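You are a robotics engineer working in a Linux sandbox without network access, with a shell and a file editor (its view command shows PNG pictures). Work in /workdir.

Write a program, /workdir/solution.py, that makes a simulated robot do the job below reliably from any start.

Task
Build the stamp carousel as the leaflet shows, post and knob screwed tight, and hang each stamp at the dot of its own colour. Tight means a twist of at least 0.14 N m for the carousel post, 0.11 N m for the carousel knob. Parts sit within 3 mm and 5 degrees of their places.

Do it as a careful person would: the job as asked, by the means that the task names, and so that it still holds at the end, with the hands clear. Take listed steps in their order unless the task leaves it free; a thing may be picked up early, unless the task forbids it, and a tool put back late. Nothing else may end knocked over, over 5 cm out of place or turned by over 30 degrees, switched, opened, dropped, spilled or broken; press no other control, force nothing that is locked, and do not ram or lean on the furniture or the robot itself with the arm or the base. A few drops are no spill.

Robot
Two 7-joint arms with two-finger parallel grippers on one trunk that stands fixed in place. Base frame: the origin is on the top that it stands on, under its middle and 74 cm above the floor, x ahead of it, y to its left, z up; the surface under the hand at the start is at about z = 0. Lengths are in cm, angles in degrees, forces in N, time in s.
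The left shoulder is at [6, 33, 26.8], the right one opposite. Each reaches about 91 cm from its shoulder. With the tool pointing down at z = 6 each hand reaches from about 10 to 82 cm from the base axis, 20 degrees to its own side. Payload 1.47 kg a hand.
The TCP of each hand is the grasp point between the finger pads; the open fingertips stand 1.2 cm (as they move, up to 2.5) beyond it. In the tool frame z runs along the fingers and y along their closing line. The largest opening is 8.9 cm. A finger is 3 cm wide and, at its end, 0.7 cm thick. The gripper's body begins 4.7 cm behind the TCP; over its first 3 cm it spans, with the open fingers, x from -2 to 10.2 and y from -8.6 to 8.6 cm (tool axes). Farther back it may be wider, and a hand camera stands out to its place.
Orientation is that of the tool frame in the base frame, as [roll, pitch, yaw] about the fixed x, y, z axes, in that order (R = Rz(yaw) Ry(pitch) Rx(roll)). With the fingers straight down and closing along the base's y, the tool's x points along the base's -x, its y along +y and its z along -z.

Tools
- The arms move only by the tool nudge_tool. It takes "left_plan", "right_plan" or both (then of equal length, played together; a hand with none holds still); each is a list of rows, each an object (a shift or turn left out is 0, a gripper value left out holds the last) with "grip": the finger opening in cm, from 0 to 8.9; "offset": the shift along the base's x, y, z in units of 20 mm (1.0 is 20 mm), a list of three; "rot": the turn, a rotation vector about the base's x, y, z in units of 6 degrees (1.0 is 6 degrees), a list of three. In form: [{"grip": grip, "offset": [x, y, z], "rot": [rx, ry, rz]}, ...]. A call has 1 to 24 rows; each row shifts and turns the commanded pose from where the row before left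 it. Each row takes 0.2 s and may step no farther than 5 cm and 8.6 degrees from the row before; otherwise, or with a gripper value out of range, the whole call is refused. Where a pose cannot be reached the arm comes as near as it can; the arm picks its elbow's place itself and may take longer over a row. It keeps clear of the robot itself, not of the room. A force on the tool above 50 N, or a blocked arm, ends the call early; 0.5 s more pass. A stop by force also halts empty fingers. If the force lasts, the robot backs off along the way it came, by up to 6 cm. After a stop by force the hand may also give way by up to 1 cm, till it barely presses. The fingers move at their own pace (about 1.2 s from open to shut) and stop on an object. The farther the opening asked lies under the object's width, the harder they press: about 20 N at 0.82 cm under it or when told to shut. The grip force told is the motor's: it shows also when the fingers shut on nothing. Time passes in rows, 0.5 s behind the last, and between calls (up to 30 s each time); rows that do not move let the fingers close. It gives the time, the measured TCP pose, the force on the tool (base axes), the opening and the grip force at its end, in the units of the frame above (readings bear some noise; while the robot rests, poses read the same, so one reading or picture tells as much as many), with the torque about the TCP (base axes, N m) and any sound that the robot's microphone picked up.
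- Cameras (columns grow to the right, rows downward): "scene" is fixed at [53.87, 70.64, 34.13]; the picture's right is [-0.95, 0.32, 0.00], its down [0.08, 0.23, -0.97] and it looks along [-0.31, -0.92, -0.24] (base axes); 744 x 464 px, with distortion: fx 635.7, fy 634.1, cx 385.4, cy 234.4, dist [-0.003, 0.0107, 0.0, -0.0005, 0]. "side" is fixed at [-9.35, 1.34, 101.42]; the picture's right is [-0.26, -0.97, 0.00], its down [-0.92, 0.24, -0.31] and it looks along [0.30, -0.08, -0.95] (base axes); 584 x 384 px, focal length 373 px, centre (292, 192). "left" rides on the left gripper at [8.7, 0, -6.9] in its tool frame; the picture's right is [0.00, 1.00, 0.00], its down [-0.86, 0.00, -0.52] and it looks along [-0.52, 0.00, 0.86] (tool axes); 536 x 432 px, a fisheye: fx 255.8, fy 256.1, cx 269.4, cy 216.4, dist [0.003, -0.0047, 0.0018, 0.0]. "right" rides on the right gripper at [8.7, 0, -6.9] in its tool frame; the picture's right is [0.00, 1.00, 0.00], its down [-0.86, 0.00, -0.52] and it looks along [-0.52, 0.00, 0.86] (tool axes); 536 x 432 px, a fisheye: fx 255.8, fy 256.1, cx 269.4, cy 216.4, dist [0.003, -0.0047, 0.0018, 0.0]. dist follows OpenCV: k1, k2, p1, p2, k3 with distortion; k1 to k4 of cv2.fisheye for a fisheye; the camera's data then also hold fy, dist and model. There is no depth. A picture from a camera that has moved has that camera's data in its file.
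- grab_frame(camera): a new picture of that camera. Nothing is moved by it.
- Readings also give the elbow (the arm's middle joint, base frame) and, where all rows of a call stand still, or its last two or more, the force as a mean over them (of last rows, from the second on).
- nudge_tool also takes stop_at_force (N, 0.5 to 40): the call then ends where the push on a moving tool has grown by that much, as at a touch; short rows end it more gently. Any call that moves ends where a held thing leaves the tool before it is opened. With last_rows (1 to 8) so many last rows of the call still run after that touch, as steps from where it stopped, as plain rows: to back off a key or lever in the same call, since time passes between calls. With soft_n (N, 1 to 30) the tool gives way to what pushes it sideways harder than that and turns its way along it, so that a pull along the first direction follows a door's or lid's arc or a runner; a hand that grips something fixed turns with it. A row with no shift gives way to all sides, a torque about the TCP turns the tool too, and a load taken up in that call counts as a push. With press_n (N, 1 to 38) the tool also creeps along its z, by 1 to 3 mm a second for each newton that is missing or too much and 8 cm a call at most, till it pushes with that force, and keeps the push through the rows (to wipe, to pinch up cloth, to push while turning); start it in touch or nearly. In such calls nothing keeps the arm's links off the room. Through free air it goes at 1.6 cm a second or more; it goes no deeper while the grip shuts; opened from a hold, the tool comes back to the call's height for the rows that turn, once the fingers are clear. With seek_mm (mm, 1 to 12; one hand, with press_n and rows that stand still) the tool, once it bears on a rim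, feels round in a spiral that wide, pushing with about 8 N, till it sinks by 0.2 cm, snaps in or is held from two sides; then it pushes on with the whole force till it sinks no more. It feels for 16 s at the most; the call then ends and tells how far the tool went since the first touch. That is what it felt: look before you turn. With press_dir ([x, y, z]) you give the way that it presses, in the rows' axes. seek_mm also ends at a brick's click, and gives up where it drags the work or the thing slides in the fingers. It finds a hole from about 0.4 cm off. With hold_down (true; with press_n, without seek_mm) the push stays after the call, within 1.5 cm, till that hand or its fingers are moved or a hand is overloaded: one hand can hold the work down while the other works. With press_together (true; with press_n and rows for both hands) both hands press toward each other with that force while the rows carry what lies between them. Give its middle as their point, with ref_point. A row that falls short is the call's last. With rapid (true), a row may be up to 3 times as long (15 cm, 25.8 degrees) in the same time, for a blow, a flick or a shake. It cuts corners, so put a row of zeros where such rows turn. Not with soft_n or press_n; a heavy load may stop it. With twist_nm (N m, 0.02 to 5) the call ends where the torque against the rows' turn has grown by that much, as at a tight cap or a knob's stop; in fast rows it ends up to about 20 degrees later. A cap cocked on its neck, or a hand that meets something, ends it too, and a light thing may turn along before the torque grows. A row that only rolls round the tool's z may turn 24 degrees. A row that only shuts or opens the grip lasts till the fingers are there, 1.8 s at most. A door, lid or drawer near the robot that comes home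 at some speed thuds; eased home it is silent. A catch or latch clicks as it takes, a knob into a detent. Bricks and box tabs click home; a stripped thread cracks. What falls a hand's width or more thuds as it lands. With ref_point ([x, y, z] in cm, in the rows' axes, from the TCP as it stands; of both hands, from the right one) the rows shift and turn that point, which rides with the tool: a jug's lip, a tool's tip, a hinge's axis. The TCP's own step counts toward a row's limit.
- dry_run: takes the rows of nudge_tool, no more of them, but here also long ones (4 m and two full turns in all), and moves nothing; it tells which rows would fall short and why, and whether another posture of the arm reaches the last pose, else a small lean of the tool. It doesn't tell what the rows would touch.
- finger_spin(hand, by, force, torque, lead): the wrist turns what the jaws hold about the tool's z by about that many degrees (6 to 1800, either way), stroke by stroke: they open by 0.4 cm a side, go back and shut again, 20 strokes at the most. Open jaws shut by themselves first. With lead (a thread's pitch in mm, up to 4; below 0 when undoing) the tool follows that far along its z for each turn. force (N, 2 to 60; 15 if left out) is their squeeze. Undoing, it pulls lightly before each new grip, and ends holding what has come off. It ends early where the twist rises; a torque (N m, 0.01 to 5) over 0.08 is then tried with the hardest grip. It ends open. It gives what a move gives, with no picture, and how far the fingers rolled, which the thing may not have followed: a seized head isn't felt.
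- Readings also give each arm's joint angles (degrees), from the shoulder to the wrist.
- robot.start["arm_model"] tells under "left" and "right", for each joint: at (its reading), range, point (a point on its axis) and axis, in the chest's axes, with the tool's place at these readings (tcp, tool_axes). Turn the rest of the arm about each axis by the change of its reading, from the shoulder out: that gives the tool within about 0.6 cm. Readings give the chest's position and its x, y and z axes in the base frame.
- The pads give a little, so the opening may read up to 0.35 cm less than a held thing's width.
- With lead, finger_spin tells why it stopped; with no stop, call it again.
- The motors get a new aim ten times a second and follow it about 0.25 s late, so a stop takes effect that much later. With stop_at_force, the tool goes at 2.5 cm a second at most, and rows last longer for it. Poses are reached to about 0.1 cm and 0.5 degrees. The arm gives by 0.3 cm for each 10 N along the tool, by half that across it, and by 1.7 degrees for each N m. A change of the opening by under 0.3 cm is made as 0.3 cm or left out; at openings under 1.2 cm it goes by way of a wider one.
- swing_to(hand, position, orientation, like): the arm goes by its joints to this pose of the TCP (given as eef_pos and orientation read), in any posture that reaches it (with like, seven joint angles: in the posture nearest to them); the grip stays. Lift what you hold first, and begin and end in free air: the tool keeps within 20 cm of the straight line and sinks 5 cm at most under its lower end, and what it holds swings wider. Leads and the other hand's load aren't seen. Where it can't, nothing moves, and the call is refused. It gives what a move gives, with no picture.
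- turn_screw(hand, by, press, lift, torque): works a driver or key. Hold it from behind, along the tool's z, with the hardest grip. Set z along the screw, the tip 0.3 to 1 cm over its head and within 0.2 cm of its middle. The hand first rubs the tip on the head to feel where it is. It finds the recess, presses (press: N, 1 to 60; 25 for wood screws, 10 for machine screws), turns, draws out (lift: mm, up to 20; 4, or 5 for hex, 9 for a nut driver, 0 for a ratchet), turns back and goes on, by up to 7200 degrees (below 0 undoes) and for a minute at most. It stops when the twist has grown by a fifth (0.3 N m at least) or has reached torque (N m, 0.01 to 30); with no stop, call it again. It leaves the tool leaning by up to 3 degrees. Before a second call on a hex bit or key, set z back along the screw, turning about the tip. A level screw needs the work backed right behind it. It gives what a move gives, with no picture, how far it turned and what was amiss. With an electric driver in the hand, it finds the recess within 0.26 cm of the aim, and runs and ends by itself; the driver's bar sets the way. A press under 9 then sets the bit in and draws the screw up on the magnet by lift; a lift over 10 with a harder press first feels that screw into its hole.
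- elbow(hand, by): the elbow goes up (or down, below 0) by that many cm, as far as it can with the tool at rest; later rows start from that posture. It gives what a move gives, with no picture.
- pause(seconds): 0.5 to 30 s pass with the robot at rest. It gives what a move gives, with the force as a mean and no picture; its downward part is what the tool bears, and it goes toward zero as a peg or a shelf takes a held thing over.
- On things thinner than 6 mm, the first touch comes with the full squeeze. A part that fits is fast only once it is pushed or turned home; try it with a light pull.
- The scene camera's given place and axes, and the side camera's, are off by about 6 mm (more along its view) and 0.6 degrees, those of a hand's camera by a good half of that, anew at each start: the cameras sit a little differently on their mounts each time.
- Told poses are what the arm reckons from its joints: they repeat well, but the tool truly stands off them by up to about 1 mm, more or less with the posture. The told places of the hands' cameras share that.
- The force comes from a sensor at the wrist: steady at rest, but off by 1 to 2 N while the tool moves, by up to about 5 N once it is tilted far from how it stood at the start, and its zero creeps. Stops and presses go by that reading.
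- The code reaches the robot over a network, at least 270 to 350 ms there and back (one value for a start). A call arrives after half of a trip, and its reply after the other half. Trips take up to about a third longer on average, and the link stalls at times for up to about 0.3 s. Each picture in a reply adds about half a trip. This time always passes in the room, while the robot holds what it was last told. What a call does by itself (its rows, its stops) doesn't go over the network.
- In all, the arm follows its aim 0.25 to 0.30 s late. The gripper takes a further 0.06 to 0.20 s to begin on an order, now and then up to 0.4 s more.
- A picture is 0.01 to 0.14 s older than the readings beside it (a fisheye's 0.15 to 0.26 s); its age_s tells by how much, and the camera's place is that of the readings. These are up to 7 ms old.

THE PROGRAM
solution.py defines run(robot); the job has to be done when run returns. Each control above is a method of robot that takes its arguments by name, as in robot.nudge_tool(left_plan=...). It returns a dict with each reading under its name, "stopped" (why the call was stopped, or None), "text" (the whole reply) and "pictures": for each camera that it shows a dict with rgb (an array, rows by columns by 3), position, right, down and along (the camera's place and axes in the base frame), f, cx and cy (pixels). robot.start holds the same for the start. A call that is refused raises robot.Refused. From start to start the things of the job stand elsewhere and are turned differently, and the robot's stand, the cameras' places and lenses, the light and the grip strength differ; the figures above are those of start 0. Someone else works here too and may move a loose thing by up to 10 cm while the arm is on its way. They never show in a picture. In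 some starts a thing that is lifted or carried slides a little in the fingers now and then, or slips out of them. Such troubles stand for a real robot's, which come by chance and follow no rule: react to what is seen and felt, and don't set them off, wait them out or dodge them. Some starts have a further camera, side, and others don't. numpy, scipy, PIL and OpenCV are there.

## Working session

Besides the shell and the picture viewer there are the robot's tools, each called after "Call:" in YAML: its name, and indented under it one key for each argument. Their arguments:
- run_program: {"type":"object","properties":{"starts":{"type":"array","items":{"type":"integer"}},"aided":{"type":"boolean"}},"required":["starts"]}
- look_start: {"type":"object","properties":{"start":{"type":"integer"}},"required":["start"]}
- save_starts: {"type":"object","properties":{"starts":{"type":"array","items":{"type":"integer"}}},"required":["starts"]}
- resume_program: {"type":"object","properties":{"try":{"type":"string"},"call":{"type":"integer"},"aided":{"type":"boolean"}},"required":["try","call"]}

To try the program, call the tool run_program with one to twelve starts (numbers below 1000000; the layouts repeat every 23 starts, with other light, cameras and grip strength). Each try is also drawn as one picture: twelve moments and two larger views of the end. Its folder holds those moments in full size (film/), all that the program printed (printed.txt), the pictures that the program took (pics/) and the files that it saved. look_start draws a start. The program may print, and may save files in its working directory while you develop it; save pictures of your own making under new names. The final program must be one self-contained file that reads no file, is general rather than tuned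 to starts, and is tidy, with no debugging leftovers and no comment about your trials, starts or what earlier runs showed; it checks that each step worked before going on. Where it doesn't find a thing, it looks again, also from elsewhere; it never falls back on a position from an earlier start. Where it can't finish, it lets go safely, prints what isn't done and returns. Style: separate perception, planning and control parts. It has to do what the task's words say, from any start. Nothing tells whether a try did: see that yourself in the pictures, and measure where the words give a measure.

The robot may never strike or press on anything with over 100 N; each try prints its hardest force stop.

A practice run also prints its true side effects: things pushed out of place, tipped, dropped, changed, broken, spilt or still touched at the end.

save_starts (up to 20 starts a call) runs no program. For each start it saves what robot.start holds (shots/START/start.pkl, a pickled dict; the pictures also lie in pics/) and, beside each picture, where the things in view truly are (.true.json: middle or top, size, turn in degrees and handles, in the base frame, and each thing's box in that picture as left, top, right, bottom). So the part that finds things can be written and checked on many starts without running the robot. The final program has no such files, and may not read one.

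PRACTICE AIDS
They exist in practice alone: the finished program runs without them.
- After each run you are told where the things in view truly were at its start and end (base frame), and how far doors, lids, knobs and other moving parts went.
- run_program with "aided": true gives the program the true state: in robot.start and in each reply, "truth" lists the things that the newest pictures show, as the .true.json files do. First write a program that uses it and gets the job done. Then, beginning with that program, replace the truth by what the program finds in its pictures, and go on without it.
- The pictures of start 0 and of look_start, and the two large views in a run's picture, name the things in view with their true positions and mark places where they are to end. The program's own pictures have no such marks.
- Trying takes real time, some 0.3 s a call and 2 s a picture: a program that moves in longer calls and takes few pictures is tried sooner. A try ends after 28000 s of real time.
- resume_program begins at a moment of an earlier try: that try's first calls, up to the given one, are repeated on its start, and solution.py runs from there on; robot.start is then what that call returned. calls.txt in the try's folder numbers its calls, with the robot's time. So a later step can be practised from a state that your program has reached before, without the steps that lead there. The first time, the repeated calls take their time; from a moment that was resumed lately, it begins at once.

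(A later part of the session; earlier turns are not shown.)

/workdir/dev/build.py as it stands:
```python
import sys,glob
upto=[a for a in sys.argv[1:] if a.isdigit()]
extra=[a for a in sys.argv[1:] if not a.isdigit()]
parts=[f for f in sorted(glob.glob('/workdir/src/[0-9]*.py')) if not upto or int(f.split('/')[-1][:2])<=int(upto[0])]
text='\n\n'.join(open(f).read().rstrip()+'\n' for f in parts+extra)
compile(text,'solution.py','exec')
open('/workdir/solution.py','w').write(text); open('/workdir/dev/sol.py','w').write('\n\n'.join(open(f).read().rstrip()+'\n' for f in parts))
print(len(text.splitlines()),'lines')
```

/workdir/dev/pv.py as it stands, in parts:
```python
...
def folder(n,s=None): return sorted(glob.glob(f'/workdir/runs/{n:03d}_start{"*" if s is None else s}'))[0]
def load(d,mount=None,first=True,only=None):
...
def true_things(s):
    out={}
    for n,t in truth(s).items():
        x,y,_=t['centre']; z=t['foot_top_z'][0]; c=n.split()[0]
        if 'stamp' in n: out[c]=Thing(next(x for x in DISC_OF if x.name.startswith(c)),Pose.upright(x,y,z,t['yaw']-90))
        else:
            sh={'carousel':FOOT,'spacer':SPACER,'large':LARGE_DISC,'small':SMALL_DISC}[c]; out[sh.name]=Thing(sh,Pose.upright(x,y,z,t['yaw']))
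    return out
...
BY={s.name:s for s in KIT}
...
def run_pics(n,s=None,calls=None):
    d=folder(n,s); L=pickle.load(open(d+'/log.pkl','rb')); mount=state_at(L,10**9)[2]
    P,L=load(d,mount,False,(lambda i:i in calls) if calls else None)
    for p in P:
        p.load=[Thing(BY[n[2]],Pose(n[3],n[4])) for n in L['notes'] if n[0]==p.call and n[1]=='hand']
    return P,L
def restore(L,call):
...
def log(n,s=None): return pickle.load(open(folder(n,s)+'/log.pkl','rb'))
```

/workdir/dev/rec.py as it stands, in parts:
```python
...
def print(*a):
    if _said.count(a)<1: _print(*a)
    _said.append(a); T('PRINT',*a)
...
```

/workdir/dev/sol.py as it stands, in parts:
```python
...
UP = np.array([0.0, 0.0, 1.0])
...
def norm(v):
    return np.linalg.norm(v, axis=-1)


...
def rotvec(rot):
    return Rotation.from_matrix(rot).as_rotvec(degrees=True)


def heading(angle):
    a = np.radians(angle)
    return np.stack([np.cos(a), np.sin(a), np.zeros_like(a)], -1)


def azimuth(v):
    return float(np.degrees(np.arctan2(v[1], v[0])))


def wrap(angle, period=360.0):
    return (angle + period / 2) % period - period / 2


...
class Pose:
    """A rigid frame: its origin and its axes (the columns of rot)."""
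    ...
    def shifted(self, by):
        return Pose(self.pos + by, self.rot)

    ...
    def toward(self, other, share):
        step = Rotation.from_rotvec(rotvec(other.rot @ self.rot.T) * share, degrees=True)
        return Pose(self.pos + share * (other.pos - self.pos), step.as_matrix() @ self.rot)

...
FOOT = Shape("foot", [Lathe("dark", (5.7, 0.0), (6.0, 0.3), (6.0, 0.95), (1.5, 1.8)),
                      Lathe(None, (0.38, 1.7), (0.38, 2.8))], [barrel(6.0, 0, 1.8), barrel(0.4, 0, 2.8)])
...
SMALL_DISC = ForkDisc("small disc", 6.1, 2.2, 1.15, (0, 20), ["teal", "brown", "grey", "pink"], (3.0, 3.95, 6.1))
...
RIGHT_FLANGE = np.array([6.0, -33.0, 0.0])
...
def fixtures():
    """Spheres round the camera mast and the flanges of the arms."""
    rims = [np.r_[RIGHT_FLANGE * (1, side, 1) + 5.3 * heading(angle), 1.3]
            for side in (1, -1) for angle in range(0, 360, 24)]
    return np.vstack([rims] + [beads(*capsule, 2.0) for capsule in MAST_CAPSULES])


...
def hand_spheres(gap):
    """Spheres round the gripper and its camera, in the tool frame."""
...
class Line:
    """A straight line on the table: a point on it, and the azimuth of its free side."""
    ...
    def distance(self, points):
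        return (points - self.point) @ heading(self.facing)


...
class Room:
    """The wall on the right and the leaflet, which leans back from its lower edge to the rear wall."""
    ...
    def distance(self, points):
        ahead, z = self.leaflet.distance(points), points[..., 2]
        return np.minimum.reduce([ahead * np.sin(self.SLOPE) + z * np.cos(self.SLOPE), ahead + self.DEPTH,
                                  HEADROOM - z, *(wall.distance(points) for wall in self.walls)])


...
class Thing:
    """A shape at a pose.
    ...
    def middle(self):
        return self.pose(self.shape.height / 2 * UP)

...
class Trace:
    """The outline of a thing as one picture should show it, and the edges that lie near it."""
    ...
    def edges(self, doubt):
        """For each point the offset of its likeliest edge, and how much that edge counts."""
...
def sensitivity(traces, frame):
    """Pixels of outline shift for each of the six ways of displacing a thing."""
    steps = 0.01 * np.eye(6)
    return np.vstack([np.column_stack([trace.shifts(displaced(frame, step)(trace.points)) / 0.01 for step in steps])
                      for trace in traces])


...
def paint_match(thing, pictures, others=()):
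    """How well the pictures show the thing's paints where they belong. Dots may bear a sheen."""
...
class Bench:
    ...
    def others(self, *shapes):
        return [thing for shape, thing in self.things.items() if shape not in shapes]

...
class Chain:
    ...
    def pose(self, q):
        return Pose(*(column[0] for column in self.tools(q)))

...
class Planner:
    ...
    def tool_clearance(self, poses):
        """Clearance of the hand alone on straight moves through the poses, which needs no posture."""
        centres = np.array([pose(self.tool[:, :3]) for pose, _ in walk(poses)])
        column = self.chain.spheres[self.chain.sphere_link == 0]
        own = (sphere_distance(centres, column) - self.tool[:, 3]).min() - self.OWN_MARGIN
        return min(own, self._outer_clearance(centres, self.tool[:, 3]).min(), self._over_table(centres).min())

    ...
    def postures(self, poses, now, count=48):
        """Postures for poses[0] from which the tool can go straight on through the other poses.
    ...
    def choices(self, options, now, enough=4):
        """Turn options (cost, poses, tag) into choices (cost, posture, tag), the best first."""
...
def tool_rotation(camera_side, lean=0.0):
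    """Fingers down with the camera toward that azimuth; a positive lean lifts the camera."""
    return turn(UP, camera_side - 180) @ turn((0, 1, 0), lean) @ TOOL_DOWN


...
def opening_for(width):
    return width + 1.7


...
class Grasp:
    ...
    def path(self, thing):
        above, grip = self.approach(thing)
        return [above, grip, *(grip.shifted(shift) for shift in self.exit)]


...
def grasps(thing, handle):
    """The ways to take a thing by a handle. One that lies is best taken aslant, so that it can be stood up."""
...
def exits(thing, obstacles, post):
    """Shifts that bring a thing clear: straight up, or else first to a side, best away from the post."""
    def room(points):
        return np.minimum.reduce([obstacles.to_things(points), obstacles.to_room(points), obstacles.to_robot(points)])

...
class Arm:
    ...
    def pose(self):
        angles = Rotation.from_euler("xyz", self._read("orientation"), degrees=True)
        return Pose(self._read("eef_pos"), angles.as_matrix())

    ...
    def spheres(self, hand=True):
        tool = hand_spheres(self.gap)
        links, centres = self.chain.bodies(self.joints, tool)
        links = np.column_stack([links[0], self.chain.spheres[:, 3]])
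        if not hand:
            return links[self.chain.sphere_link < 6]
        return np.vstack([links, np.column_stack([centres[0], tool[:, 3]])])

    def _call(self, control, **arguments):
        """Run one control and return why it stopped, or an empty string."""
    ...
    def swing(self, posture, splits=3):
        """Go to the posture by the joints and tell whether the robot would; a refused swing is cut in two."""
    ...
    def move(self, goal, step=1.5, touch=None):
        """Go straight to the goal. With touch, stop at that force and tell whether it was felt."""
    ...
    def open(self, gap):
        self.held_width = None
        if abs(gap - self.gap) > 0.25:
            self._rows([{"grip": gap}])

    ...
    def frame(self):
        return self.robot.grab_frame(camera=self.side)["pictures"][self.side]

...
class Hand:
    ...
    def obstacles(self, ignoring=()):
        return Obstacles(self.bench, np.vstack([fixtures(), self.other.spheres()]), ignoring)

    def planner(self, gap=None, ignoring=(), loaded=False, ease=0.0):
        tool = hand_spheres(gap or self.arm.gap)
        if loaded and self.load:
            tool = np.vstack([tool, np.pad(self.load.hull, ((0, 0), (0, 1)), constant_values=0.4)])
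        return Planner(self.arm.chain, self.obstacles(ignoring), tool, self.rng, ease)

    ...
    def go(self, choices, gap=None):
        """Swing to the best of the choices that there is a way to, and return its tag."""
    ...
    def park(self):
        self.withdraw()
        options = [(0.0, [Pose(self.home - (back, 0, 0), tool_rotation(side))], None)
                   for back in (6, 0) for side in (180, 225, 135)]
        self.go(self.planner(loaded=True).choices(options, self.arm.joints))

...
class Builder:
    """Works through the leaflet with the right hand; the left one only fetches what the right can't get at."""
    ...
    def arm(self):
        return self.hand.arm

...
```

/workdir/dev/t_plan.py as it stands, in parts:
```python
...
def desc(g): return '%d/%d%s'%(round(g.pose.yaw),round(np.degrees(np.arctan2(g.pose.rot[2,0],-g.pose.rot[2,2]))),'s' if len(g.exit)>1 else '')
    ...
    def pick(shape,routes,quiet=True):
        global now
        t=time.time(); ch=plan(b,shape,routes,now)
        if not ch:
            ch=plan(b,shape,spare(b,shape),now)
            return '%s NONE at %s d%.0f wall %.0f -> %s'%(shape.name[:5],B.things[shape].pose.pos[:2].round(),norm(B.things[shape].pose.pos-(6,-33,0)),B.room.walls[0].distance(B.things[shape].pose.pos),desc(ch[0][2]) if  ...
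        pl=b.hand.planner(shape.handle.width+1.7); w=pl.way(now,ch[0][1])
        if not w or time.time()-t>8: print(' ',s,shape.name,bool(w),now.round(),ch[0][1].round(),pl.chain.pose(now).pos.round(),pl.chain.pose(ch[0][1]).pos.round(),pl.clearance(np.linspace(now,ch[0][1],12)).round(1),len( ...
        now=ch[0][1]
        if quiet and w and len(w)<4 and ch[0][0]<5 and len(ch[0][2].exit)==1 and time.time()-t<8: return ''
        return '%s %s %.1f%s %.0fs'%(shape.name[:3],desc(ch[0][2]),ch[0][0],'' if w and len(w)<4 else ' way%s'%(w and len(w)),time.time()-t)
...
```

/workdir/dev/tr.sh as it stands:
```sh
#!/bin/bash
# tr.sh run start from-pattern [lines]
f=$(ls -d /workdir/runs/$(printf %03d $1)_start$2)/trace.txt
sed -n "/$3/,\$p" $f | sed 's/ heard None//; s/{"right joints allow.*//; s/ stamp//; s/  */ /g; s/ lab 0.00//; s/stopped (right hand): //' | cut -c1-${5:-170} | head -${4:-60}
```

View /workdir/v/a.png

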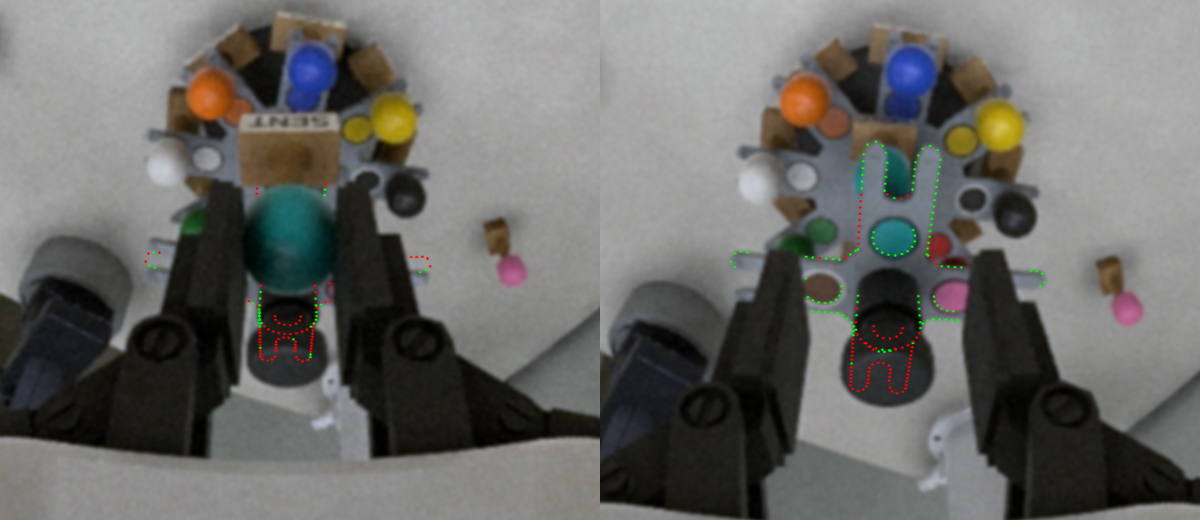

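```bash
cd /workdir/dev && cat > t_d.py <<'E'
from pv import *
R=[]
for a in sys.argv[1:]:
    n,s=map(int,a.split('/')); L=log(n,s); N=[x for x in L['notes'] if x[1]=='refit' and 'disc' in x[2] and x[3][2]>5 and L['calls'][x[0]-1][0]=='grab_frame']
    P,_=run_pics(n,s,[x[0] for x in N]); P={p.call:p for p in P}
    for x in N:
        p=P[x[0]]; B=restore(L,x[0]).bench; t=Thing(BY[x[2]],Pose(x[3],x[4])); o=[u for u in B.others(t.shape) if not any(u.shape is l.shape for l in p.load)]
        tr=[u for u in L['calls'][x[0]-1][2]['truth'] if u['name'].startswith(x[2][:5])]
        T=Trace(t,p,o,3); off,w=T.edges(.8); J=np.abs(sensitivity([T],t.pose)[:,5])
        if tr: R.append((n*100+s,x[0],t.shape is SMALL_DISC,wrap(t.pose.yaw-tr[0]['yaw'],45),w.mean(),paint_match(t,[p],o),(w*J).sum(),(w*J).sum()/J.sum(),len(p.load)))
R=np.array(R); print(len(R)); print(np.percentile(np.abs(R),[0,5,50,95,100],axis=0)[:,3:8]); print(R[(np.abs(R[:,3])>1.6)|(R[:,6]<25)|(R[:,7]<.45)])
E
python3 t_d.py 24/0 24/5 24/6 24/8 24/9 24/10; cat t_why.py
```

```text
158
[[  0.01   0.47   0.19   7.57   0.4 ]
 [  0.02   0.54   0.63  53.5    0.56]
 [  0.24   0.67   1.01 162.59   0.67]
 [  0.64   0.74   1.05 352.05   0.74]
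 [  8.67   0.77   1.08 473.37   0.83]]
[[2400.    732.      1.      0.38    0.69    0.75   14.93    0.63    1.  ]
 [2405.    429.      1.     -0.9     0.64    0.79   13.66    0.58    1.  ]
 [2406.    382.      1.      8.67    0.47    0.19    7.57    0.4     1.  ]]
from t_plan import *
def setup(s,upto):
    n=dict((b,a) for a,b in SETS)[s]; b=builder(n,s); B=b.bench
    for sh in [POST,LARGE_DISC,*[LARGE_DISC.stamps[k] for k in STAMP_ORDER[LARGE_DISC]],SPACER,SMALL_DISC,KNOB,*SMALL_DISC.stamps]:
        if sh.name.startswith(upto): return b,sh
        B.forget(sh); B.put(Thing(sh,B.seat(sh)),True)
if __name__=='__main__':
  for s,name in ((0,'grey'),(4,'spacer'),(1,'brown'),(3,'white'),(6,'brown')):
    b,sh=setup(s,name); B=b.bench; t=B.things[sh]; ob=b.hand.obstacles([sh]); ex=exits(t,ob,B.things[FOOT].pose.pos)
    print(s,name,t.pose.pos,'foot',B.things[FOOT].pose.pos,'exits',len(ex),[len(e) for e in ex[:2]],'near',[(o.shape.name,round(norm(o.pose.pos-t.pose.pos))) for o in B.others(sh) if norm(o.pose.pos-t.pose.pos)<16],'clutter %.1f'%B.clutter.distance(t.middle[None])[0],'left',b.idle.arm.pose.pos)
    for H in (b.hand,b.idle):
        pl=H.planner(opening_for(sh.handle.width),[sh]); G=grasps(t,replace(sh.handle,leans=(0,-20,20,-40,40,-55,55,70)))
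        if H is b.idle: pl.obstacles.spheres=fixtures()
        c=np.array([pl.tool_clearance(g.path(t)) for g in G]); out=[]
        for g in [G[i] for i in np.argsort(-c)[:40] if c[i]>0]:
            P=pl.postures(g.path(t),H.arm.joints)
            if P: out.append('%s %.1f/%.1f'%(desc(g),pl.tool_clearance(g.path(t)),P[0][0]))
        print('   ',H.arm.side,'best tool %.2f n %d'%(c.max(),(c>0).sum()),len(out),out[:8])
```

```bash
cd /workdir/dev && ./tr.sh 24 8 "hang the white" 6; ./tr.sh 24 10 "hang the white" 6; cat > t_why.py <<'E'
from t_plan import *
def why(b,sh):
    B=b.bench; t=B.things[sh]; ex=exits(t,b.hand.obstacles([sh]),B.things[FOOT].pose.pos)
    print(sh.name,t.pose.pos,'wall %.0f'%B.room.walls[0].distance(t.pose.pos),'exits',len(ex),[len(e) for e in ex[:2]],'near',[(o.shape.name[:5],round(norm(o.pose.pos-t.pose.pos))) for o in B.others(sh) if norm(o.pose.pos-t.pose.pos)<16],'clutter %.1f'%B.clutter.distance(t.middle[None])[0])
    for H in (b.right,b.left):
        pl=H.planner(opening_for(sh.handle.width),[sh]); G=grasps(t,replace(sh.handle,leans=(0,-20,20,-40,40,-55,55,70,-70,85)))
        if H is b.left: s=b.right.arm.spheres(); pl.obstacles.spheres=np.vstack([fixtures(),s[:len(pl.chain.sphere_link)][pl.chain.sphere_link<1]])
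        c=np.array([pl.tool_clearance(g.path(t)) for g in G]); out=[]
        for g in [G[i] for i in np.argsort(-c)[:60] if c[i]>0]:
            P=pl.postures(g.path(t),H.arm.joints)
            if P: out.append('%s %.1f/%.1f'%(desc(g),pl.tool_clearance(g.path(t)),P[0][0]))
        print('   ',H.arm.side,'best tool %.2f n %d'%(c.max(),(c>0).sum()),len(out),out[:7])
def at(n,s,what):
    L=log(n,s); return restore(L,next(x[0] for x in L['notes'] if x[1]=='state' and what in x[2]))
if __name__=='__main__':
  for s,name in ((8,'white'),(10,'white'),(6,'brown')): why(at(24,s,name),BY[name+' stamp'])
E
python3 t_why.py; python3 - <<'E'
from pv import *
L=log(24,6)
for i in (546,549,550):
    n,k,c=L['calls'][i-1]; print(n,c['right_eef_pos'],c['right_orientation'],c['right_joint angles'],len(k.get('right_plan',[])),k.get('right_plan',[0])[0],[x for x in c if x not in L['calls'][287][2]])
E
```

```text
[177] ===== hang the white cpu 38 clock 571.9
[177] work with left
[179] work with right
[180] PRINT Trying to hang the white: the white stamp can't be moved to a free spot.
[180] ===== hang the black cpu 38 clock 577.9
[185] refit black True d [0.13 0.04 0. ] yaw 0.5 tilt 0.0 sup 0.76 paint 1.06 lab 0.43
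[171] ===== hang the white cpu 38 clock 475.4
[171] work with left
[173] work with right
[174] PRINT Trying to hang the white: the white stamp can't be moved to a free spot.
[174] ===== hang the black cpu 38 clock 479.6
[177] refit black True d [ 0.07 -0.05 0. ] yaw -0.1 tilt 0.0 sup 0.68 paint 1.08 lab 1.30
white stamp [ 14.2  -39.93   0.  ] wall 15 exits 17 [1, 3] near [('green', 16), ('brown', 6), ('pink ', 16), ('knob', 16)] clutter 10.5
    right best tool 1.18 n 26 16 ['-135/70 1.0/2.4', '30/-40 0.9/4.4', '-150/40 0.9/4.4', '-135/55 0.6/2.0', '-120/70 0.5/1.6', '-135/40 0.4/2.4', '45/-40 0.4/2.4']
    left best tool 2.66 n 39 10 ['-105/40 1.8/2.0', '-105/55 1.2/2.9', '-90/55 1.2/1.5', '75/-20 1.1/2.5', '-105/20 1.1/2.6', '-90/40 1.1/1.5', '75/-40 0.5/2.6']
white stamp [  5.82 -23.37   0.  ] wall 25 exits 21 [1, 3] near [('pink ', 16)] clutter 9.8
    right best tool 0.76 n 11 3 ['135/-40 0.6/3.4', '-75/70 0.1/2.8', '120/-40 0.0/2.5']
    left best tool 1.91 n 42 32 ['-45/40 1.9/3.4', '120/-20 1.7/1.4', '135/-20 1.7/1.4', '120/-40 1.6/2.2', '-60/40 1.6/3.0', '150/-20 1.6/1.3', '-75/55 1.3/3.2']
brown stamp [ 13.8 -27.8  -0. ] wall 20 exits 17 [1, 3] near [('pink ', 14)] clutter 2.8
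    right best tool 1.01 n 4 4 ['30/70 1.0/2.4', '30/55 0.6/2.2', '-150/-55 0.6/1.7', '-150/-40 0.4/2.4']
    left best tool 2.20 n 54 29 ['-150/-40 2.0/0.8', '15/55 1.5/1.3', '30/40 1.4/1.3', '15/40 1.4/1.3', '45/40 1.3/1.4', '-135/-40 1.3/1.2', '-135/-20 1.3/1.2']
swing_to [18.94, -24.29, 10.9] [179.8, 55.1, 34.3] [13.6, 2.5, 20.7, 144.9, -0.7, 87.9, 0.7] 0 0 []
nudge_tool [17.77, -25.25, 9.99] [-179.7, 54.9, 34.1] [13.2, 1.3, 20.3, 148.3, -0.4, 85.4, 0.1] 2 {'offset': [-0.29943575337109873, -0.22727145815924388, -0.23950008831131786], 'rot': [-1.0196287006238828e-07, 1.1630374335554565e-07, -0.0305993144317328]} ["right joints allow a turn about the tool's z of"]
nudge_tool [15.12, -26.97, 7.78] [-179.7, 54.9, 34.2] [13.3, 0.3, 20.4, 155.0, -0.2, 79.6, -0.2] 11 {'offset': [-0.154672245389932, -0.1043272136305288, -0.13063641827074302], 'rot': [0.0, 0.0, 0.0]} ['right hand out of reach, approached as far as the arm can', "right joints allow a turn about the tool's z of"]
```

```bash
cd /workdir && cat > solution.py <<'E'
def run(robot):
    row={'offset':[-0.154672,-0.104327,-0.130636]}
    print(robot.dry_run(right_plan=[row]*16)['text'][:900])
    r=robot.nudge_tool(right_plan=[row]*15); print(r['text'][:600])
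E
```

```text
(no output)
```

Call:
resume_program:
  try: "024_start6"
  call: 546
  aided: true

```text
start 6: the program ran to its end; ended at 1379 s after 2 calls; force stops 0; side effects: none; picture: runs/025_start6/film.png
truly, at the start (base frame, cm): carousel foot middle [25.7, -4.2, 1.4], turned -70.0 degrees; spacer tube middle [38.3, 1.0, 3.1], turned -80.0 degrees; large fork disc middle [36.9, 16.8, 1.1], turned 3.0 degrees; black knob stamp middle [19.8, 8.0, 3.4], turned -85.0 degrees; yellow knob stamp middle [8.6, 17.7, 3.4], turned 81.0 degrees; blue knob stamp middle [24.0, -17.1, 3.4], turned 37.0 degrees; orange knob stamp middle [10.9, 6.1, 3.4], turned -47.0 degrees; white knob stamp middle [26.6, -39.6, 3.4], turned -179.0 degrees; green knob stamp middle [39.2, -11.5, 3.4], turned -100.0 degrees; purple knob stamp middle [8.6, -13.1, 3.4], turned -140.0 degrees; red knob stamp middle [16.5, 22.8, 3.4], turned 92.0 degrees; small fork disc middle [43.1, -24.2, 1.1], turned -36.0 degrees; pink knob stamp middle [27.7, -25.3, 3.1], turned -120.0 degrees; teal knob stamp middle [25.4, 7.4, 3.1], turned -88.0 degrees; brown knob stamp middle [13.7, -27.8, 3.1], turned -85.0 degrees; grey knob stamp middle [16.4, 17.1, 3.1], turned -113.0 degrees
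truly, at the end (base frame, cm): carousel foot middle [25.9, -3.9, 1.4], turned -79.0 degrees; spacer tube middle [25.9, -3.9, 12.9], turned -109.0 degrees; large fork disc middle [25.9, -3.9, 8.7], turned 29.0 degrees; black knob stamp middle [29.2, -9.7, 6.7], turned 27.0 degrees; yellow knob stamp middle [32.3, -5.6, 6.7], turned 74.0 degrees; blue knob stamp middle [31.6, -0.7, 6.7], turned 119.0 degrees; orange knob stamp middle [27.5, 2.3, 6.7], turned 165.0 degrees; white knob stamp middle [22.7, 1.8, 6.7], turned -150.0 degrees; green knob stamp middle [19.6, -2.2, 6.7], turned -106.0 degrees; purple knob stamp middle [20.3, -7.1, 6.7], turned -60.0 degrees; red knob stamp middle [24.0, -10.2, 6.7], turned -17.0 degrees; small fork disc middle [25.9, -3.9, 17.1], turned 39.0 degrees; pink knob stamp middle [27.7, -25.3, 3.1], turned -120.0 degrees; teal knob stamp middle [28.2, -1.8, 11.0], turned 123.0 degrees; brown knob stamp middle [13.7, -27.8, 3.1], turned -85.0 degrees; grey knob stamp middle [22.3, -6.8, 15.4], turned -50.0 degrees
right hand would fall short: row 14, 15, 16 (row 14: the arm would meet the robot's body; short by 0.5 cm and 0.0 degrees; no clear posture reaches the last pose from here)
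clock: 1379.0
left_eef_pos: [36.02, 49.98, 38.05]
left_orientation: [179.9, 0.2, 135.0]
left_contact_force: [0.1, 0.5, 0.8]
left_moment: [-0.05, 0.02, -0.01]
left_finger_gap: 8.88
left_finger_force: 0.1
left_joint angles: [21.7, -33.3, -35.3, 115.2, -18.5, 92.7, 125.1]
left_elbow: [-4.49, 40.5, 53.59]
right_eef_pos: [15.08, -26.85, 7.63]
right_orientation: [179.7, 55.1, 34.1]
right_contact_force: [2.2, -0.1, 1.4]
right_moment: [0.12, 0.04, -0.18]
right_finger_gap: 3.96
right_finger_force: 0.1
right_joint angles: [13.6, 1.0, 20.7, 154.8, -0.4, 79.4, 0.5]
right_elbow: [10.8, -29.9, 56.0]
right h
```

```bash
cd /workdir && cat > dev/x_keep.py <<'E'
import re, pickle
def run(robot):
    b=Builder(robot); out=[]
    def probe(arm,az,z,side,lean,r0=21):
        rot=tool_rotation(side,lean); here=arm.pose
        a=Pose(RIGHT_FLANGE+(r0+4)*heading(az)+22*UP,rot); c=Pose(RIGHT_FLANGE+r0*heading(az)+z*UP,rot)
        mid=Pose(RIGHT_FLANGE+(28,0,24),here.toward(a,.5).rot) if arm.side=='right' else here.toward(a,.5)
        P=[here,here.shifted((2,2,6)),mid,a,c]+[c.shifted(-.7*k*heading(az)) for k in range(1,21)]
        rows=[{'offset':((q.pos-p.pos)/2).tolist(),'rot':(rotvec(q.rot@p.rot.T)/6).tolist()} for p,q in zip(P,P[1:])]
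        try: t=robot.dry_run(**{arm.side+'_plan':rows})['text']
        except robot.Refused as e: t='refused'
        m=re.search(r'\(row (\d+): ([^;]*);',t)
        out.append((arm.side,az,z,side,lean,arm.gap,m and int(m.group(1)),m and m.group(2),t[:100],m and P[int(m.group(1))].pos))
    for az in (-45,0,30,60,90):
        for z in (4,7.5):
            for ds,lean in ((0,-55),(0,-40),(0,-20),(180,55),(180,40),(90,0)): probe(b.right.arm,az,z,az+ds,lean)
    b.right.arm.move(b.right.arm.aim.shifted((6,4,14))); b.right.arm.swing(np.array([-20.,-28,0,116,0,90,160]))
    b.left.arm.open(4.0)
    g=Pose(np.array([22.,-12,32]),tool_rotation(-60,0)); 
    robot.swing_to(hand='left',position=[36,20,42],orientation=[180,0,135]); b.left.arm._call('swing_to',hand='left',position=[18,-10,36],orientation=[180,0,90])
    for az in (30,60,90):
        for z in (4,7.5):
            for ds,lean in ((0,-40),(0,-20),(90,0)): probe(b.left.arm,az,z,az+ds,lean)
    pickle.dump(out,open('keep.pkl','wb'))
E
python3 dev/build.py dev/x_keep.py
```

```text
2288 lines
```

Call:
resume_program:
  try: "024_start6"
  call: 546
  aided: true

```text
start 6: the program crashed; ended at 1402 s after 62 calls; force stops 1, the hardest at 67 N; side effects: none; picture: runs/026_start6/film.png
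truly, at the start (base frame, cm): carousel foot middle [25.7, -4.2, 1.4], turned -70.0 degrees; spacer tube middle [38.3, 1.0, 3.1], turned -80.0 degrees; large fork disc middle [36.9, 16.8, 1.1], turned 3.0 degrees; black knob stamp middle [19.8, 8.0, 3.4], turned -85.0 degrees; yellow knob stamp middle [8.6, 17.7, 3.4], turned 81.0 degrees; blue knob stamp middle [24.0, -17.1, 3.4], turned 37.0 degrees; orange knob stamp middle [10.9, 6.1, 3.4], turned -47.0 degrees; white knob stamp middle [26.6, -39.6, 3.4], turned -179.0 degrees; green knob stamp middle [39.2, -11.5, 3.4], turned -100.0 degrees; purple knob stamp middle [8.6, -13.1, 3.4], turned -140.0 degrees; red knob stamp middle [16.5, 22.8, 3.4], turned 92.0 degrees; small fork disc middle [43.1, -24.2, 1.1], turned -36.0 degrees; pink knob stamp middle [27.7, -25.3, 3.1], turned -120.0 degrees; teal knob stamp middle [25.4, 7.4, 3.1], turned -88.0 degrees; brown knob stamp middle [13.7, -27.8, 3.1], turned -85.0 degrees; grey knob stamp middle [16.4, 17.1, 3.1], turned -113.0 degrees
truly, at the end (base frame, cm): carousel foot middle [25.9, -3.9, 1.4], turned -79.0 degrees; spacer tube middle [25.9, -3.9, 12.9], turned -109.0 degrees; large fork disc middle [25.9, -3.9, 8.7], turned 29.0 degrees; black knob stamp middle [29.2, -9.7, 6.7], turned 27.0 degrees; yellow knob stamp middle [32.3, -5.6, 6.7], turned 74.0 degrees; blue knob stamp middle [31.6, -0.7, 6.7], turned 119.0 degrees; orange knob stamp middle [27.5, 2.3, 6.7], turned 165.0 degrees; white knob stamp middle [22.7, 1.8, 6.7], turned -150.0 degrees; green knob stamp middle [19.6, -2.2, 6.7], turned -106.0 degrees; purple knob stamp middle [20.3, -7.1, 6.7], turned -60.0 degrees; red knob stamp middle [24.0, -10.2, 6.7], turned -17.0 degrees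; small fork disc middle [25.9, -3.9, 17.1], turned 39.0 degrees; pink knob stamp middle [27.7, -25.3, 3.1], turned -120.0 degrees; teal knob stamp middle [28.2, -1.8, 11.0], turned 123.0 degrees; brown knob stamp middle [13.7, -27.8, 3.1], turned -85.0 degrees; grey knob stamp middle [22.3, -6.8, 15.4], turned -50.0 degrees
Traceback (most recent call last):
  File "solution.py", line 2281, in run
    b.right.arm.move(b.right.arm.aim.shifted((6,4,14))); b.right.arm.swing(np.array([-20.,-28,0,116,0,90,160]))
                                                         ~~~~~~~~~~~~~~~~~^^^^^^^^^^^^^^^^^^^^^^^^^^^^^^^^^^^^^
  File "solution.py", line 1663, in swing
    raise Trouble(f"a swing ended early: {stopped}")
<run_path>.Trouble: a swing ended early: stopped (right hand): the force on the tool passed its limit at 67 N (the readings are from after the stop); the commanded pose is now the measured one
```

```bash
cd /workdir && python3 dev/build.py dev/rec.py && cd dev && cat > t_k.py <<'E'
from pv import *
O=pickle.load(open(folder(26)+'/keep.pkl','rb')); last=None
for side,az,z,sd,lean,gap,row,why,t,pos in O:
    if (side,az,z)!=last: print('\n',side[0],az,z,end=': '); last=(side,az,z)
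    if row is None: print('ok',end=' | '); continue
    S=hand_spheres(gap); c=Pose(pos,tool_rotation(sd,lean))(S[:,:3]); r=norm((c-RIGHT_FLANGE)[:,:2])-S[:,3]; k=r.argmin()
    print('r%d'%row if row<5 else '%.1f@%.0f'%(r[k],c[k,2]),why.split()[-1][:5],end=' | ')
E
python3 t_k.py
```

```text
2348 linesTraceback (most recent call last):
  File "/workdir/dev/t_k.py", line 2, in <module>
    O=pickle.load(open(folder(26)+'/keep.pkl','rb')); last=None
                  ~~~~^^^^^^^^^^^^^^^^^^^^^^^^^^^^^
FileNotFoundError: [Errno 2] No such file or directory: '/workdir/runs/026_start6/keep.pkl'
```

```bash
cd /workdir && python3 - <<'E'
import sys; sys.path.insert(0,'dev')
from pv import *
B=restore(log(24,6),546).bench
s=open('dev/x_keep.py').read()
i=s.index("    b.right.arm.move("); j=s.index("    for az in (30,60,90):\n        for z in (4,7.5):\n            for ds,lean in ((0,-40)")
room="Room((%s,),Line(np.array(%s),%r))"%(",".join("Line(np.array(%s),%r)"%(w.point.tolist(),float(w.facing)) for w in B.room.walls),B.room.leaflet.point.tolist(),float(B.room.leaflet.facing))
s=s[:i]+f"""    pickle.dump(out,open('keep.pkl','wb')); b.bench.room={room}
    b.right.arm.move(b.right.arm.aim.shifted((3,0,16))); b.right.park()
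    b.left.go(b.left.planner().choices([(0,[Pose(np.array([18.,-12,32]),tool_rotation(90))],None)],b.left.arm.joints),4.0)
"""+s[j:]
open('dev/x_keep.py','w').write(s); print(room)
E
python3 dev/build.py dev/x_keep.py
```

```text
Room((Line(np.array([25.000000000000004, -46.75, 0.0]),96.5),),Line(np.array([51.72541183032958, -7.472113568837743, 0.0]),186.5))
2287 lines
```

Call:
resume_program:
  try: "024_start6"
  call: 546
  aided: true

```text
start 6: the program ran to its end; ended at 1414 s after 83 calls; force stops 0; side effects: none; picture: runs/027_start6/film.png
truly, at the start (base frame, cm): carousel foot middle [25.7, -4.2, 1.4], turned -70.0 degrees; spacer tube middle [38.3, 1.0, 3.1], turned -80.0 degrees; large fork disc middle [36.9, 16.8, 1.1], turned 3.0 degrees; black knob stamp middle [19.8, 8.0, 3.4], turned -85.0 degrees; yellow knob stamp middle [8.6, 17.7, 3.4], turned 81.0 degrees; blue knob stamp middle [24.0, -17.1, 3.4], turned 37.0 degrees; orange knob stamp middle [10.9, 6.1, 3.4], turned -47.0 degrees; white knob stamp middle [26.6, -39.6, 3.4], turned -179.0 degrees; green knob stamp middle [39.2, -11.5, 3.4], turned -100.0 degrees; purple knob stamp middle [8.6, -13.1, 3.4], turned -140.0 degrees; red knob stamp middle [16.5, 22.8, 3.4], turned 92.0 degrees; small fork disc middle [43.1, -24.2, 1.1], turned -36.0 degrees; pink knob stamp middle [27.7, -25.3, 3.1], turned -120.0 degrees; teal knob stamp middle [25.4, 7.4, 3.1], turned -88.0 degrees; brown knob stamp middle [13.7, -27.8, 3.1], turned -85.0 degrees; grey knob stamp middle [16.4, 17.1, 3.1], turned -113.0 degrees
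truly, at the end (base frame, cm): carousel foot middle [25.9, -3.9, 1.4], turned -79.0 degrees; spacer tube middle [25.9, -3.9, 12.9], turned -109.0 degrees; large fork disc middle [25.9, -3.9, 8.7], turned 29.0 degrees; black knob stamp middle [29.2, -9.7, 6.7], turned 27.0 degrees; yellow knob stamp middle [32.3, -5.6, 6.7], turned 74.0 degrees; blue knob stamp middle [31.6, -0.7, 6.7], turned 119.0 degrees; orange knob stamp middle [27.5, 2.3, 6.7], turned 165.0 degrees; white knob stamp middle [22.7, 1.8, 6.7], turned -150.0 degrees; green knob stamp middle [19.6, -2.2, 6.7], turned -106.0 degrees; purple knob stamp middle [20.3, -7.1, 6.7], turned -60.0 degrees; red knob stamp middle [24.0, -10.2, 6.7], turned -17.0 degrees; small fork disc middle [25.9, -3.9, 17.1], turned 39.0 degrees; pink knob stamp middle [27.7, -25.3, 3.1], turned -120.0 degrees; teal knob stamp middle [28.2, -1.8, 11.0], turned 123.0 degrees; brown knob stamp middle [13.7, -27.8, 3.1], turned -85.0 degrees; grey knob stamp middle [22.3, -6.8, 15.4], turned -50.0 degrees
```

```bash
cd /workdir && python3 dev/build.py dev/rec.py && cd dev && sed -i 's/folder(26)/folder(27)/' t_k.py && python3 t_k.py
```

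```text
2348 lines

 r -45 4: 7.5@4 body | 7.6@3 body | 6.2@15 body | 7.5@4 body | 6.1@16 body | 9.0@10 shoul | 
 r -45 7.5: 7.5@7 body | 7.6@7 body | 6.9@18 body | 7.5@7 body | 6.1@20 body | 7.6@13 shoul | 
 r 0 4: 8.2@4 body | 7.6@3 body | 6.2@15 body | 8.2@4 body | 6.1@16 body | 9.0@10 shoul | 
 r 0 7.5: 8.2@7 body | 8.3@7 body | 6.9@18 body | 8.2@7 body | 6.8@20 body | 7.6@13 shoul | 
 r 30 4: 8.2@4 body | 7.6@3 body | 6.2@15 body | 8.2@4 body | 6.1@16 body | 9.7@10 shoul | 
 r 30 7.5: 8.2@7 body | 8.3@7 body | 6.9@18 body | 8.2@7 body | 6.8@20 body | 7.6@13 shoul | 
 r 60 4: 7.5@4 body | 7.6@3 body | 6.2@15 body | 7.5@4 body | 6.1@16 body | 10.4@10 body | 
 r 60 7.5: 7.5@7 body | 7.6@7 body | 7.6@18 body | 7.5@7 body | 6.1@20 body | 7.6@13 shoul | 
 r 90 4: r4 body | r4 body | 5.5@15 body | r4 body | 5.4@16 body | 11.1@10 body | 
 r 90 7.5: r4 body | 6.9@7 body | 5.5@18 body | 6.8@7 body | 5.4@20 body | 7.6@13 shoul | 
 l 30 4: 7.6@3 body | r3 arm | r3 arm | 
 l 30 7.5: 8.3@7 body | r3 arm | r3 arm | 
 l 60 4: 7.6@3 body | 6.2@15 body | r3 body | 
 l 60 7.5: 7.6@7 body | 6.2@18 body | r3 body | 
 l 90 4: r4 body | r4 body | r3 body | 
 l 90 7.5: r4 body | 17.4@18 body | r3 body | 
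```

```bash
cd /workdir && cat > dev/x_keep.py <<'E'
import re, pickle
def run(robot):
    b=Builder(robot); out=[]; arm=b.right.arm
    def probe(az,z,side,lean,r0=17):
        rot=tool_rotation(side,lean); here=arm.pose
        c=Pose(RIGHT_FLANGE+r0*heading(az)+z*UP,rot); a=c.shifted(14*UP+2*heading(az))
        mid=Pose(RIGHT_FLANGE+(28,0,24),here.toward(a,.5).rot)
        P=[here,here.shifted((2,2,6)),mid,a,c]+[c.shifted(-.5*k*heading(az)) for k in range(1,21)]
        rows=[{'offset':((q.pos-p.pos)/2).tolist(),'rot':(rotvec(q.rot@p.rot.T)/6).tolist()} for p,q in zip(P,P[1:])]
        t=robot.dry_run(right_plan=rows)['text']
        m=re.search(r'\(row (\d+): ([^;]*); short by ([\d.]+) cm',t)
        out.append((az,z,side,lean,arm.gap,m and int(m.group(1)),m and m.group(2),m and P[int(m.group(1))].pos+float(m.group(3))*heading(az),m and m.group(3)))
    for gap in (4.0,3.0,7.0):
        arm.open(gap)
        for az in ((-40,0,35,60,90) if gap==4 else (35,)):
            for z in (4,6,8,10,12):
                for ds,lean in ((180,70),(180,55),(180,40),(150,55),(210,55),(120,55)): probe(az,z,az+ds,lean)
    pickle.dump(out,open('keep.pkl','wb'))
E
python3 dev/build.py dev/x_keep.py; cd dev; python3 - <<'E'
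from pv import *
for s in range(23):
    T=true_things(s); o=[]
    for k,t in T.items():
        for nm,c in (('R',RIGHT_FLANGE),('L',RIGHT_FLANGE*(1,-1,1)),('M',np.zeros(3))):
            d=norm((t.pose.pos-c)[:2])
            if d<(13.5 if nm!='M' else 10): o.append('%s %s%.1f/%d'%(k[:5],nm,d,azimuth(t.pose.pos-c)))
    if o: print(s,o,end='; ')
E
```

```text
2282 lines
0 ['grey M8.3/7']; 1 ['white R10.1/87']; 3 ['white R12.3/-95', 'grey R12.6/78']; 4 ['space R11.6/8', 'purpl R12.4/-42']; 6 ['brown R9.3/34']; 7 ['orang R12.0/75']; 8 ['white R10.8/-39', 'pink R11.9/49']; 10 ['white R9.6/91', 'brown R13.0/-6', 'grey M10.0/15']; 11 ['orang R11.5/48', 'purpl R11.5/-52']; 12 ['space R10.9/39', 'white R9.6/-80', 'pink R13.2/3']; 13 ['white R12.1/-74']; 15 ['grey R12.5/39']; 16 ['brown R9.4/-61']; 17 ['white R12.5/-48']; 19 ['orang R10.7/20']; 20 ['grey R12.5/97']; 21 ['purpl R11.9/-47', 'grey R13.1/51']; 
```

Call:
resume_program:
  try: "024_start6"
  call: 546
  aided: true

```text
start 6: the program ran to its end; ended at 1448 s after 212 calls; force stops 0; side effects: none; picture: runs/028_start6/film.png
truly, at the start (base frame, cm): carousel foot middle [25.7, -4.2, 1.4], turned -70.0 degrees; spacer tube middle [38.3, 1.0, 3.1], turned -80.0 degrees; large fork disc middle [36.9, 16.8, 1.1], turned 3.0 degrees; black knob stamp middle [19.8, 8.0, 3.4], turned -85.0 degrees; yellow knob stamp middle [8.6, 17.7, 3.4], turned 81.0 degrees; blue knob stamp middle [24.0, -17.1, 3.4], turned 37.0 degrees; orange knob stamp middle [10.9, 6.1, 3.4], turned -47.0 degrees; white knob stamp middle [26.6, -39.6, 3.4], turned -179.0 degrees; green knob stamp middle [39.2, -11.5, 3.4], turned -100.0 degrees; purple knob stamp middle [8.6, -13.1, 3.4], turned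 -140.0 degrees; red knob stamp middle [16.5, 22.8, 3.4], turned 92.0 degrees; small fork disc middle [43.1, -24.2, 1.1], turned -36.0 degrees; pink knob stamp middle [27.7, -25.3, 3.1], turned -120.0 degrees; teal knob stamp middle [25.4, 7.4, 3.1], turned -88.0 degrees; brown knob stamp middle [13.7, -27.8, 3.1], turned -85.0 degrees; grey knob stamp middle [16.4, 17.1, 3.1], turned -113.0 degrees
truly, at the end (base frame, cm): carousel foot middle [25.9, -3.9, 1.4], turned -79.0 degrees; spacer tube middle [25.9, -3.9, 12.9], turned -109.0 degrees; large fork disc middle [25.9, -3.9, 8.7], turned 29.0 degrees; black knob stamp middle [29.2, -9.7, 6.7], turned 27.0 degrees; yellow knob stamp middle [32.3, -5.6, 6.7], turned 74.0 degrees; blue knob stamp middle [31.6, -0.7, 6.7], turned 119.0 degrees; orange knob stamp middle [27.5, 2.3, 6.7], turned 165.0 degrees; white knob stamp middle [22.7, 1.8, 6.7], turned -150.0 degrees; green knob stamp middle [19.6, -2.2, 6.7], turned -106.0 degrees; purple knob stamp middle [20.3, -7.1, 6.7], turned -60.0 degrees; red knob stamp middle [24.0, -10.2, 6.7], turned -17.0 degrees; small fork disc middle [25.9, -3.9, 17.1], turned 39.0 degrees; pink knob stamp middle [27.7, -25.3, 3.1], turned -120.0 degrees; teal knob stamp middle [28.2, -1.8, 11.0], turned 123.0 degrees; brown knob stamp middle [13.7, -27.8, 3.1], turned -85.0 degrees; grey knob stamp middle [22.3, -6.8, 15.4], turned -50.0 degrees
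```

```bash
cd /workdir && python3 dev/build.py dev/rec.py && cd dev && cat > t_k.py <<'E'
from pv import *
O=pickle.load(open(folder(28)+'/keep.pkl','rb')); last=None
for az,z,sd,lean,gap,row,why,pos,sh in O:
    if (gap,az,z)!=last: print('\n',gap,az,z,end=': '); last=(gap,az,z)
    if row is None: print('ok',end=' '); continue
    S=hand_spheres(4.0); c=Pose(pos,tool_rotation(sd,lean))(S[:,:3]); r=norm((c-RIGHT_FLANGE)[:,:2])-S[:,3]; k=r.argmin()
    print('r%d'%row if row<5 else '%.1f@%.0f%s'%(r[k],c[k,2],why.split()[-1][:1]),end=' ')
E
python3 t_k.py
```

```text
2348 lines

 4.0 -40 4: 8.5@4b 8.4@4b 6.9@16b 8.1@4b 8.2@4b 8.2@4b 
 4.0 -40 6: 8.5@6b 8.4@6b 7.0@18b 8.1@6b 8.2@6b 8.2@6b 
 4.0 -40 8: 8.4@8b 8.4@8b 7.0@20b 8.1@8b 8.2@8b 8.2@8b 
 4.0 -40 10: 7.8@10b 7.8@10b 6.8@22b 7.4@10b 7.6@10b 7.8@10b 
 4.0 -40 12: 7.5@12b 7.6@12b 6.7@24b 7.4@12b 7.5@12b 7.4@12b 
 4.0 0 4: 8.6@4b 8.5@4b 7.1@16b 8.7@4b 8.6@4b 8.7@4b 
 4.0 0 6: 8.6@6b 8.5@6b 7.2@18b 8.7@6b 8.6@6b 8.7@6b 
 4.0 0 8: 8.6@8b 8.6@8b 7.2@20b 8.7@8b 8.6@8b 8.7@8b 
 4.0 0 10: 8.0@10b 8.0@10b 6.9@22b 8.1@10b 8.0@10b 8.4@10b 
 4.0 0 12: 7.6@12b 7.6@12b 6.6@24b 7.6@12b 7.4@12b 7.5@12b 
 4.0 35 4: 8.6@4b 8.5@4b 7.0@16b 8.5@4b 8.3@4b 8.3@4b 
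 4.0 35 6: 8.6@6b 8.5@6b 7.2@18b 8.5@6b 8.3@6b 8.3@6b 
 4.0 35 8: 8.6@8b 8.5@8b 7.2@20b 8.5@8b 8.3@8b 8.3@8b 
 4.0 35 10: 8.0@10b 8.0@10b 6.9@22b 7.9@10b 7.6@10b 8.2@10b 
 4.0 35 12: 7.3@12b 7.4@12b 6.2@24b 7.3@12b 7.0@12b 7.1@12b 
 4.0 60 4: 8.1@4b 8.1@4b 6.4@16b 7.9@4b 7.4@4b 7.6@4b 
 4.0 60 6: 8.1@6b 8.1@6b 6.6@18b 7.9@6b 7.4@6b 7.6@6b 
 4.0 60 8: 8.1@8b 8.1@8b 6.6@20b 7.8@8b 7.4@8b 7.6@8b 
 4.0 60 10: 7.4@10b 10.0@10b 6.7@22b 7.2@10b 6.9@10b 7.5@10b 
 4.0 60 12: 6.9@12b 10.6@12b 6.3@24b 6.7@12b 6.4@12b 6.5@12b 
 4.0 90 4: r4 r4 6.1@16b 6.9@4b r3 6.9@4b 
 4.0 90 6: r4 r4 6.1@18b 6.9@6b r3 6.9@6b 
 4.0 90 8: 7.5@8b 8.2@8b 6.1@20b 7.3@8b r3 6.9@8b 
 4.0 90 10: 7.0@10b 10.0@10b 6.3@22b 9.3@10b r3 6.7@10b 
 4.0 90 12: 7.2@12b 10.6@12b 6.2@24b 10.1@12b r3 6.8@12b 
 3.0 35 4: 8.8@4b 8.7@4b 7.1@16b 8.3@4b 8.2@4b 7.9@4b 
 3.0 35 6: 8.8@6b 8.7@6b 7.2@18b 8.3@6b 8.2@6b 7.9@6b 
 3.0 35 8: 8.8@8b 8.7@8b 7.2@20b 8.3@8b 8.2@8b 7.9@8b 
 3.0 35 10: 8.1@10b 8.1@10b 7.1@22b 7.7@10b 7.5@10b 7.7@10b 
 3.0 35 12: 7.5@12b 7.5@12b 6.8@24b 7.1@12b 6.9@12b 6.7@12b 
 7.0 35 4: 7.6@4b 7.8@4b 6.4@16b 8.7@4b 8.1@4b 9.4@4b 
 7.0 35 6: 7.6@6b 7.7@6b 6.4@18b 8.7@6b 8.1@6b 9.4@6b 
 7.0 35 8: 7.6@8b 8.2@8b 6.4@20b 8.7@8b 8.0@8b 9.4@8b 
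 7.0 35 10: 6.9@10b 6.8@10b 6.0@22b 7.8@10b 7.0@10b 9.0@10b 
 7.0 35 12: 6.4@12b 6.5@12b 6.8@24b 7.4@12b 6.8@12b 8.2@12b 
```

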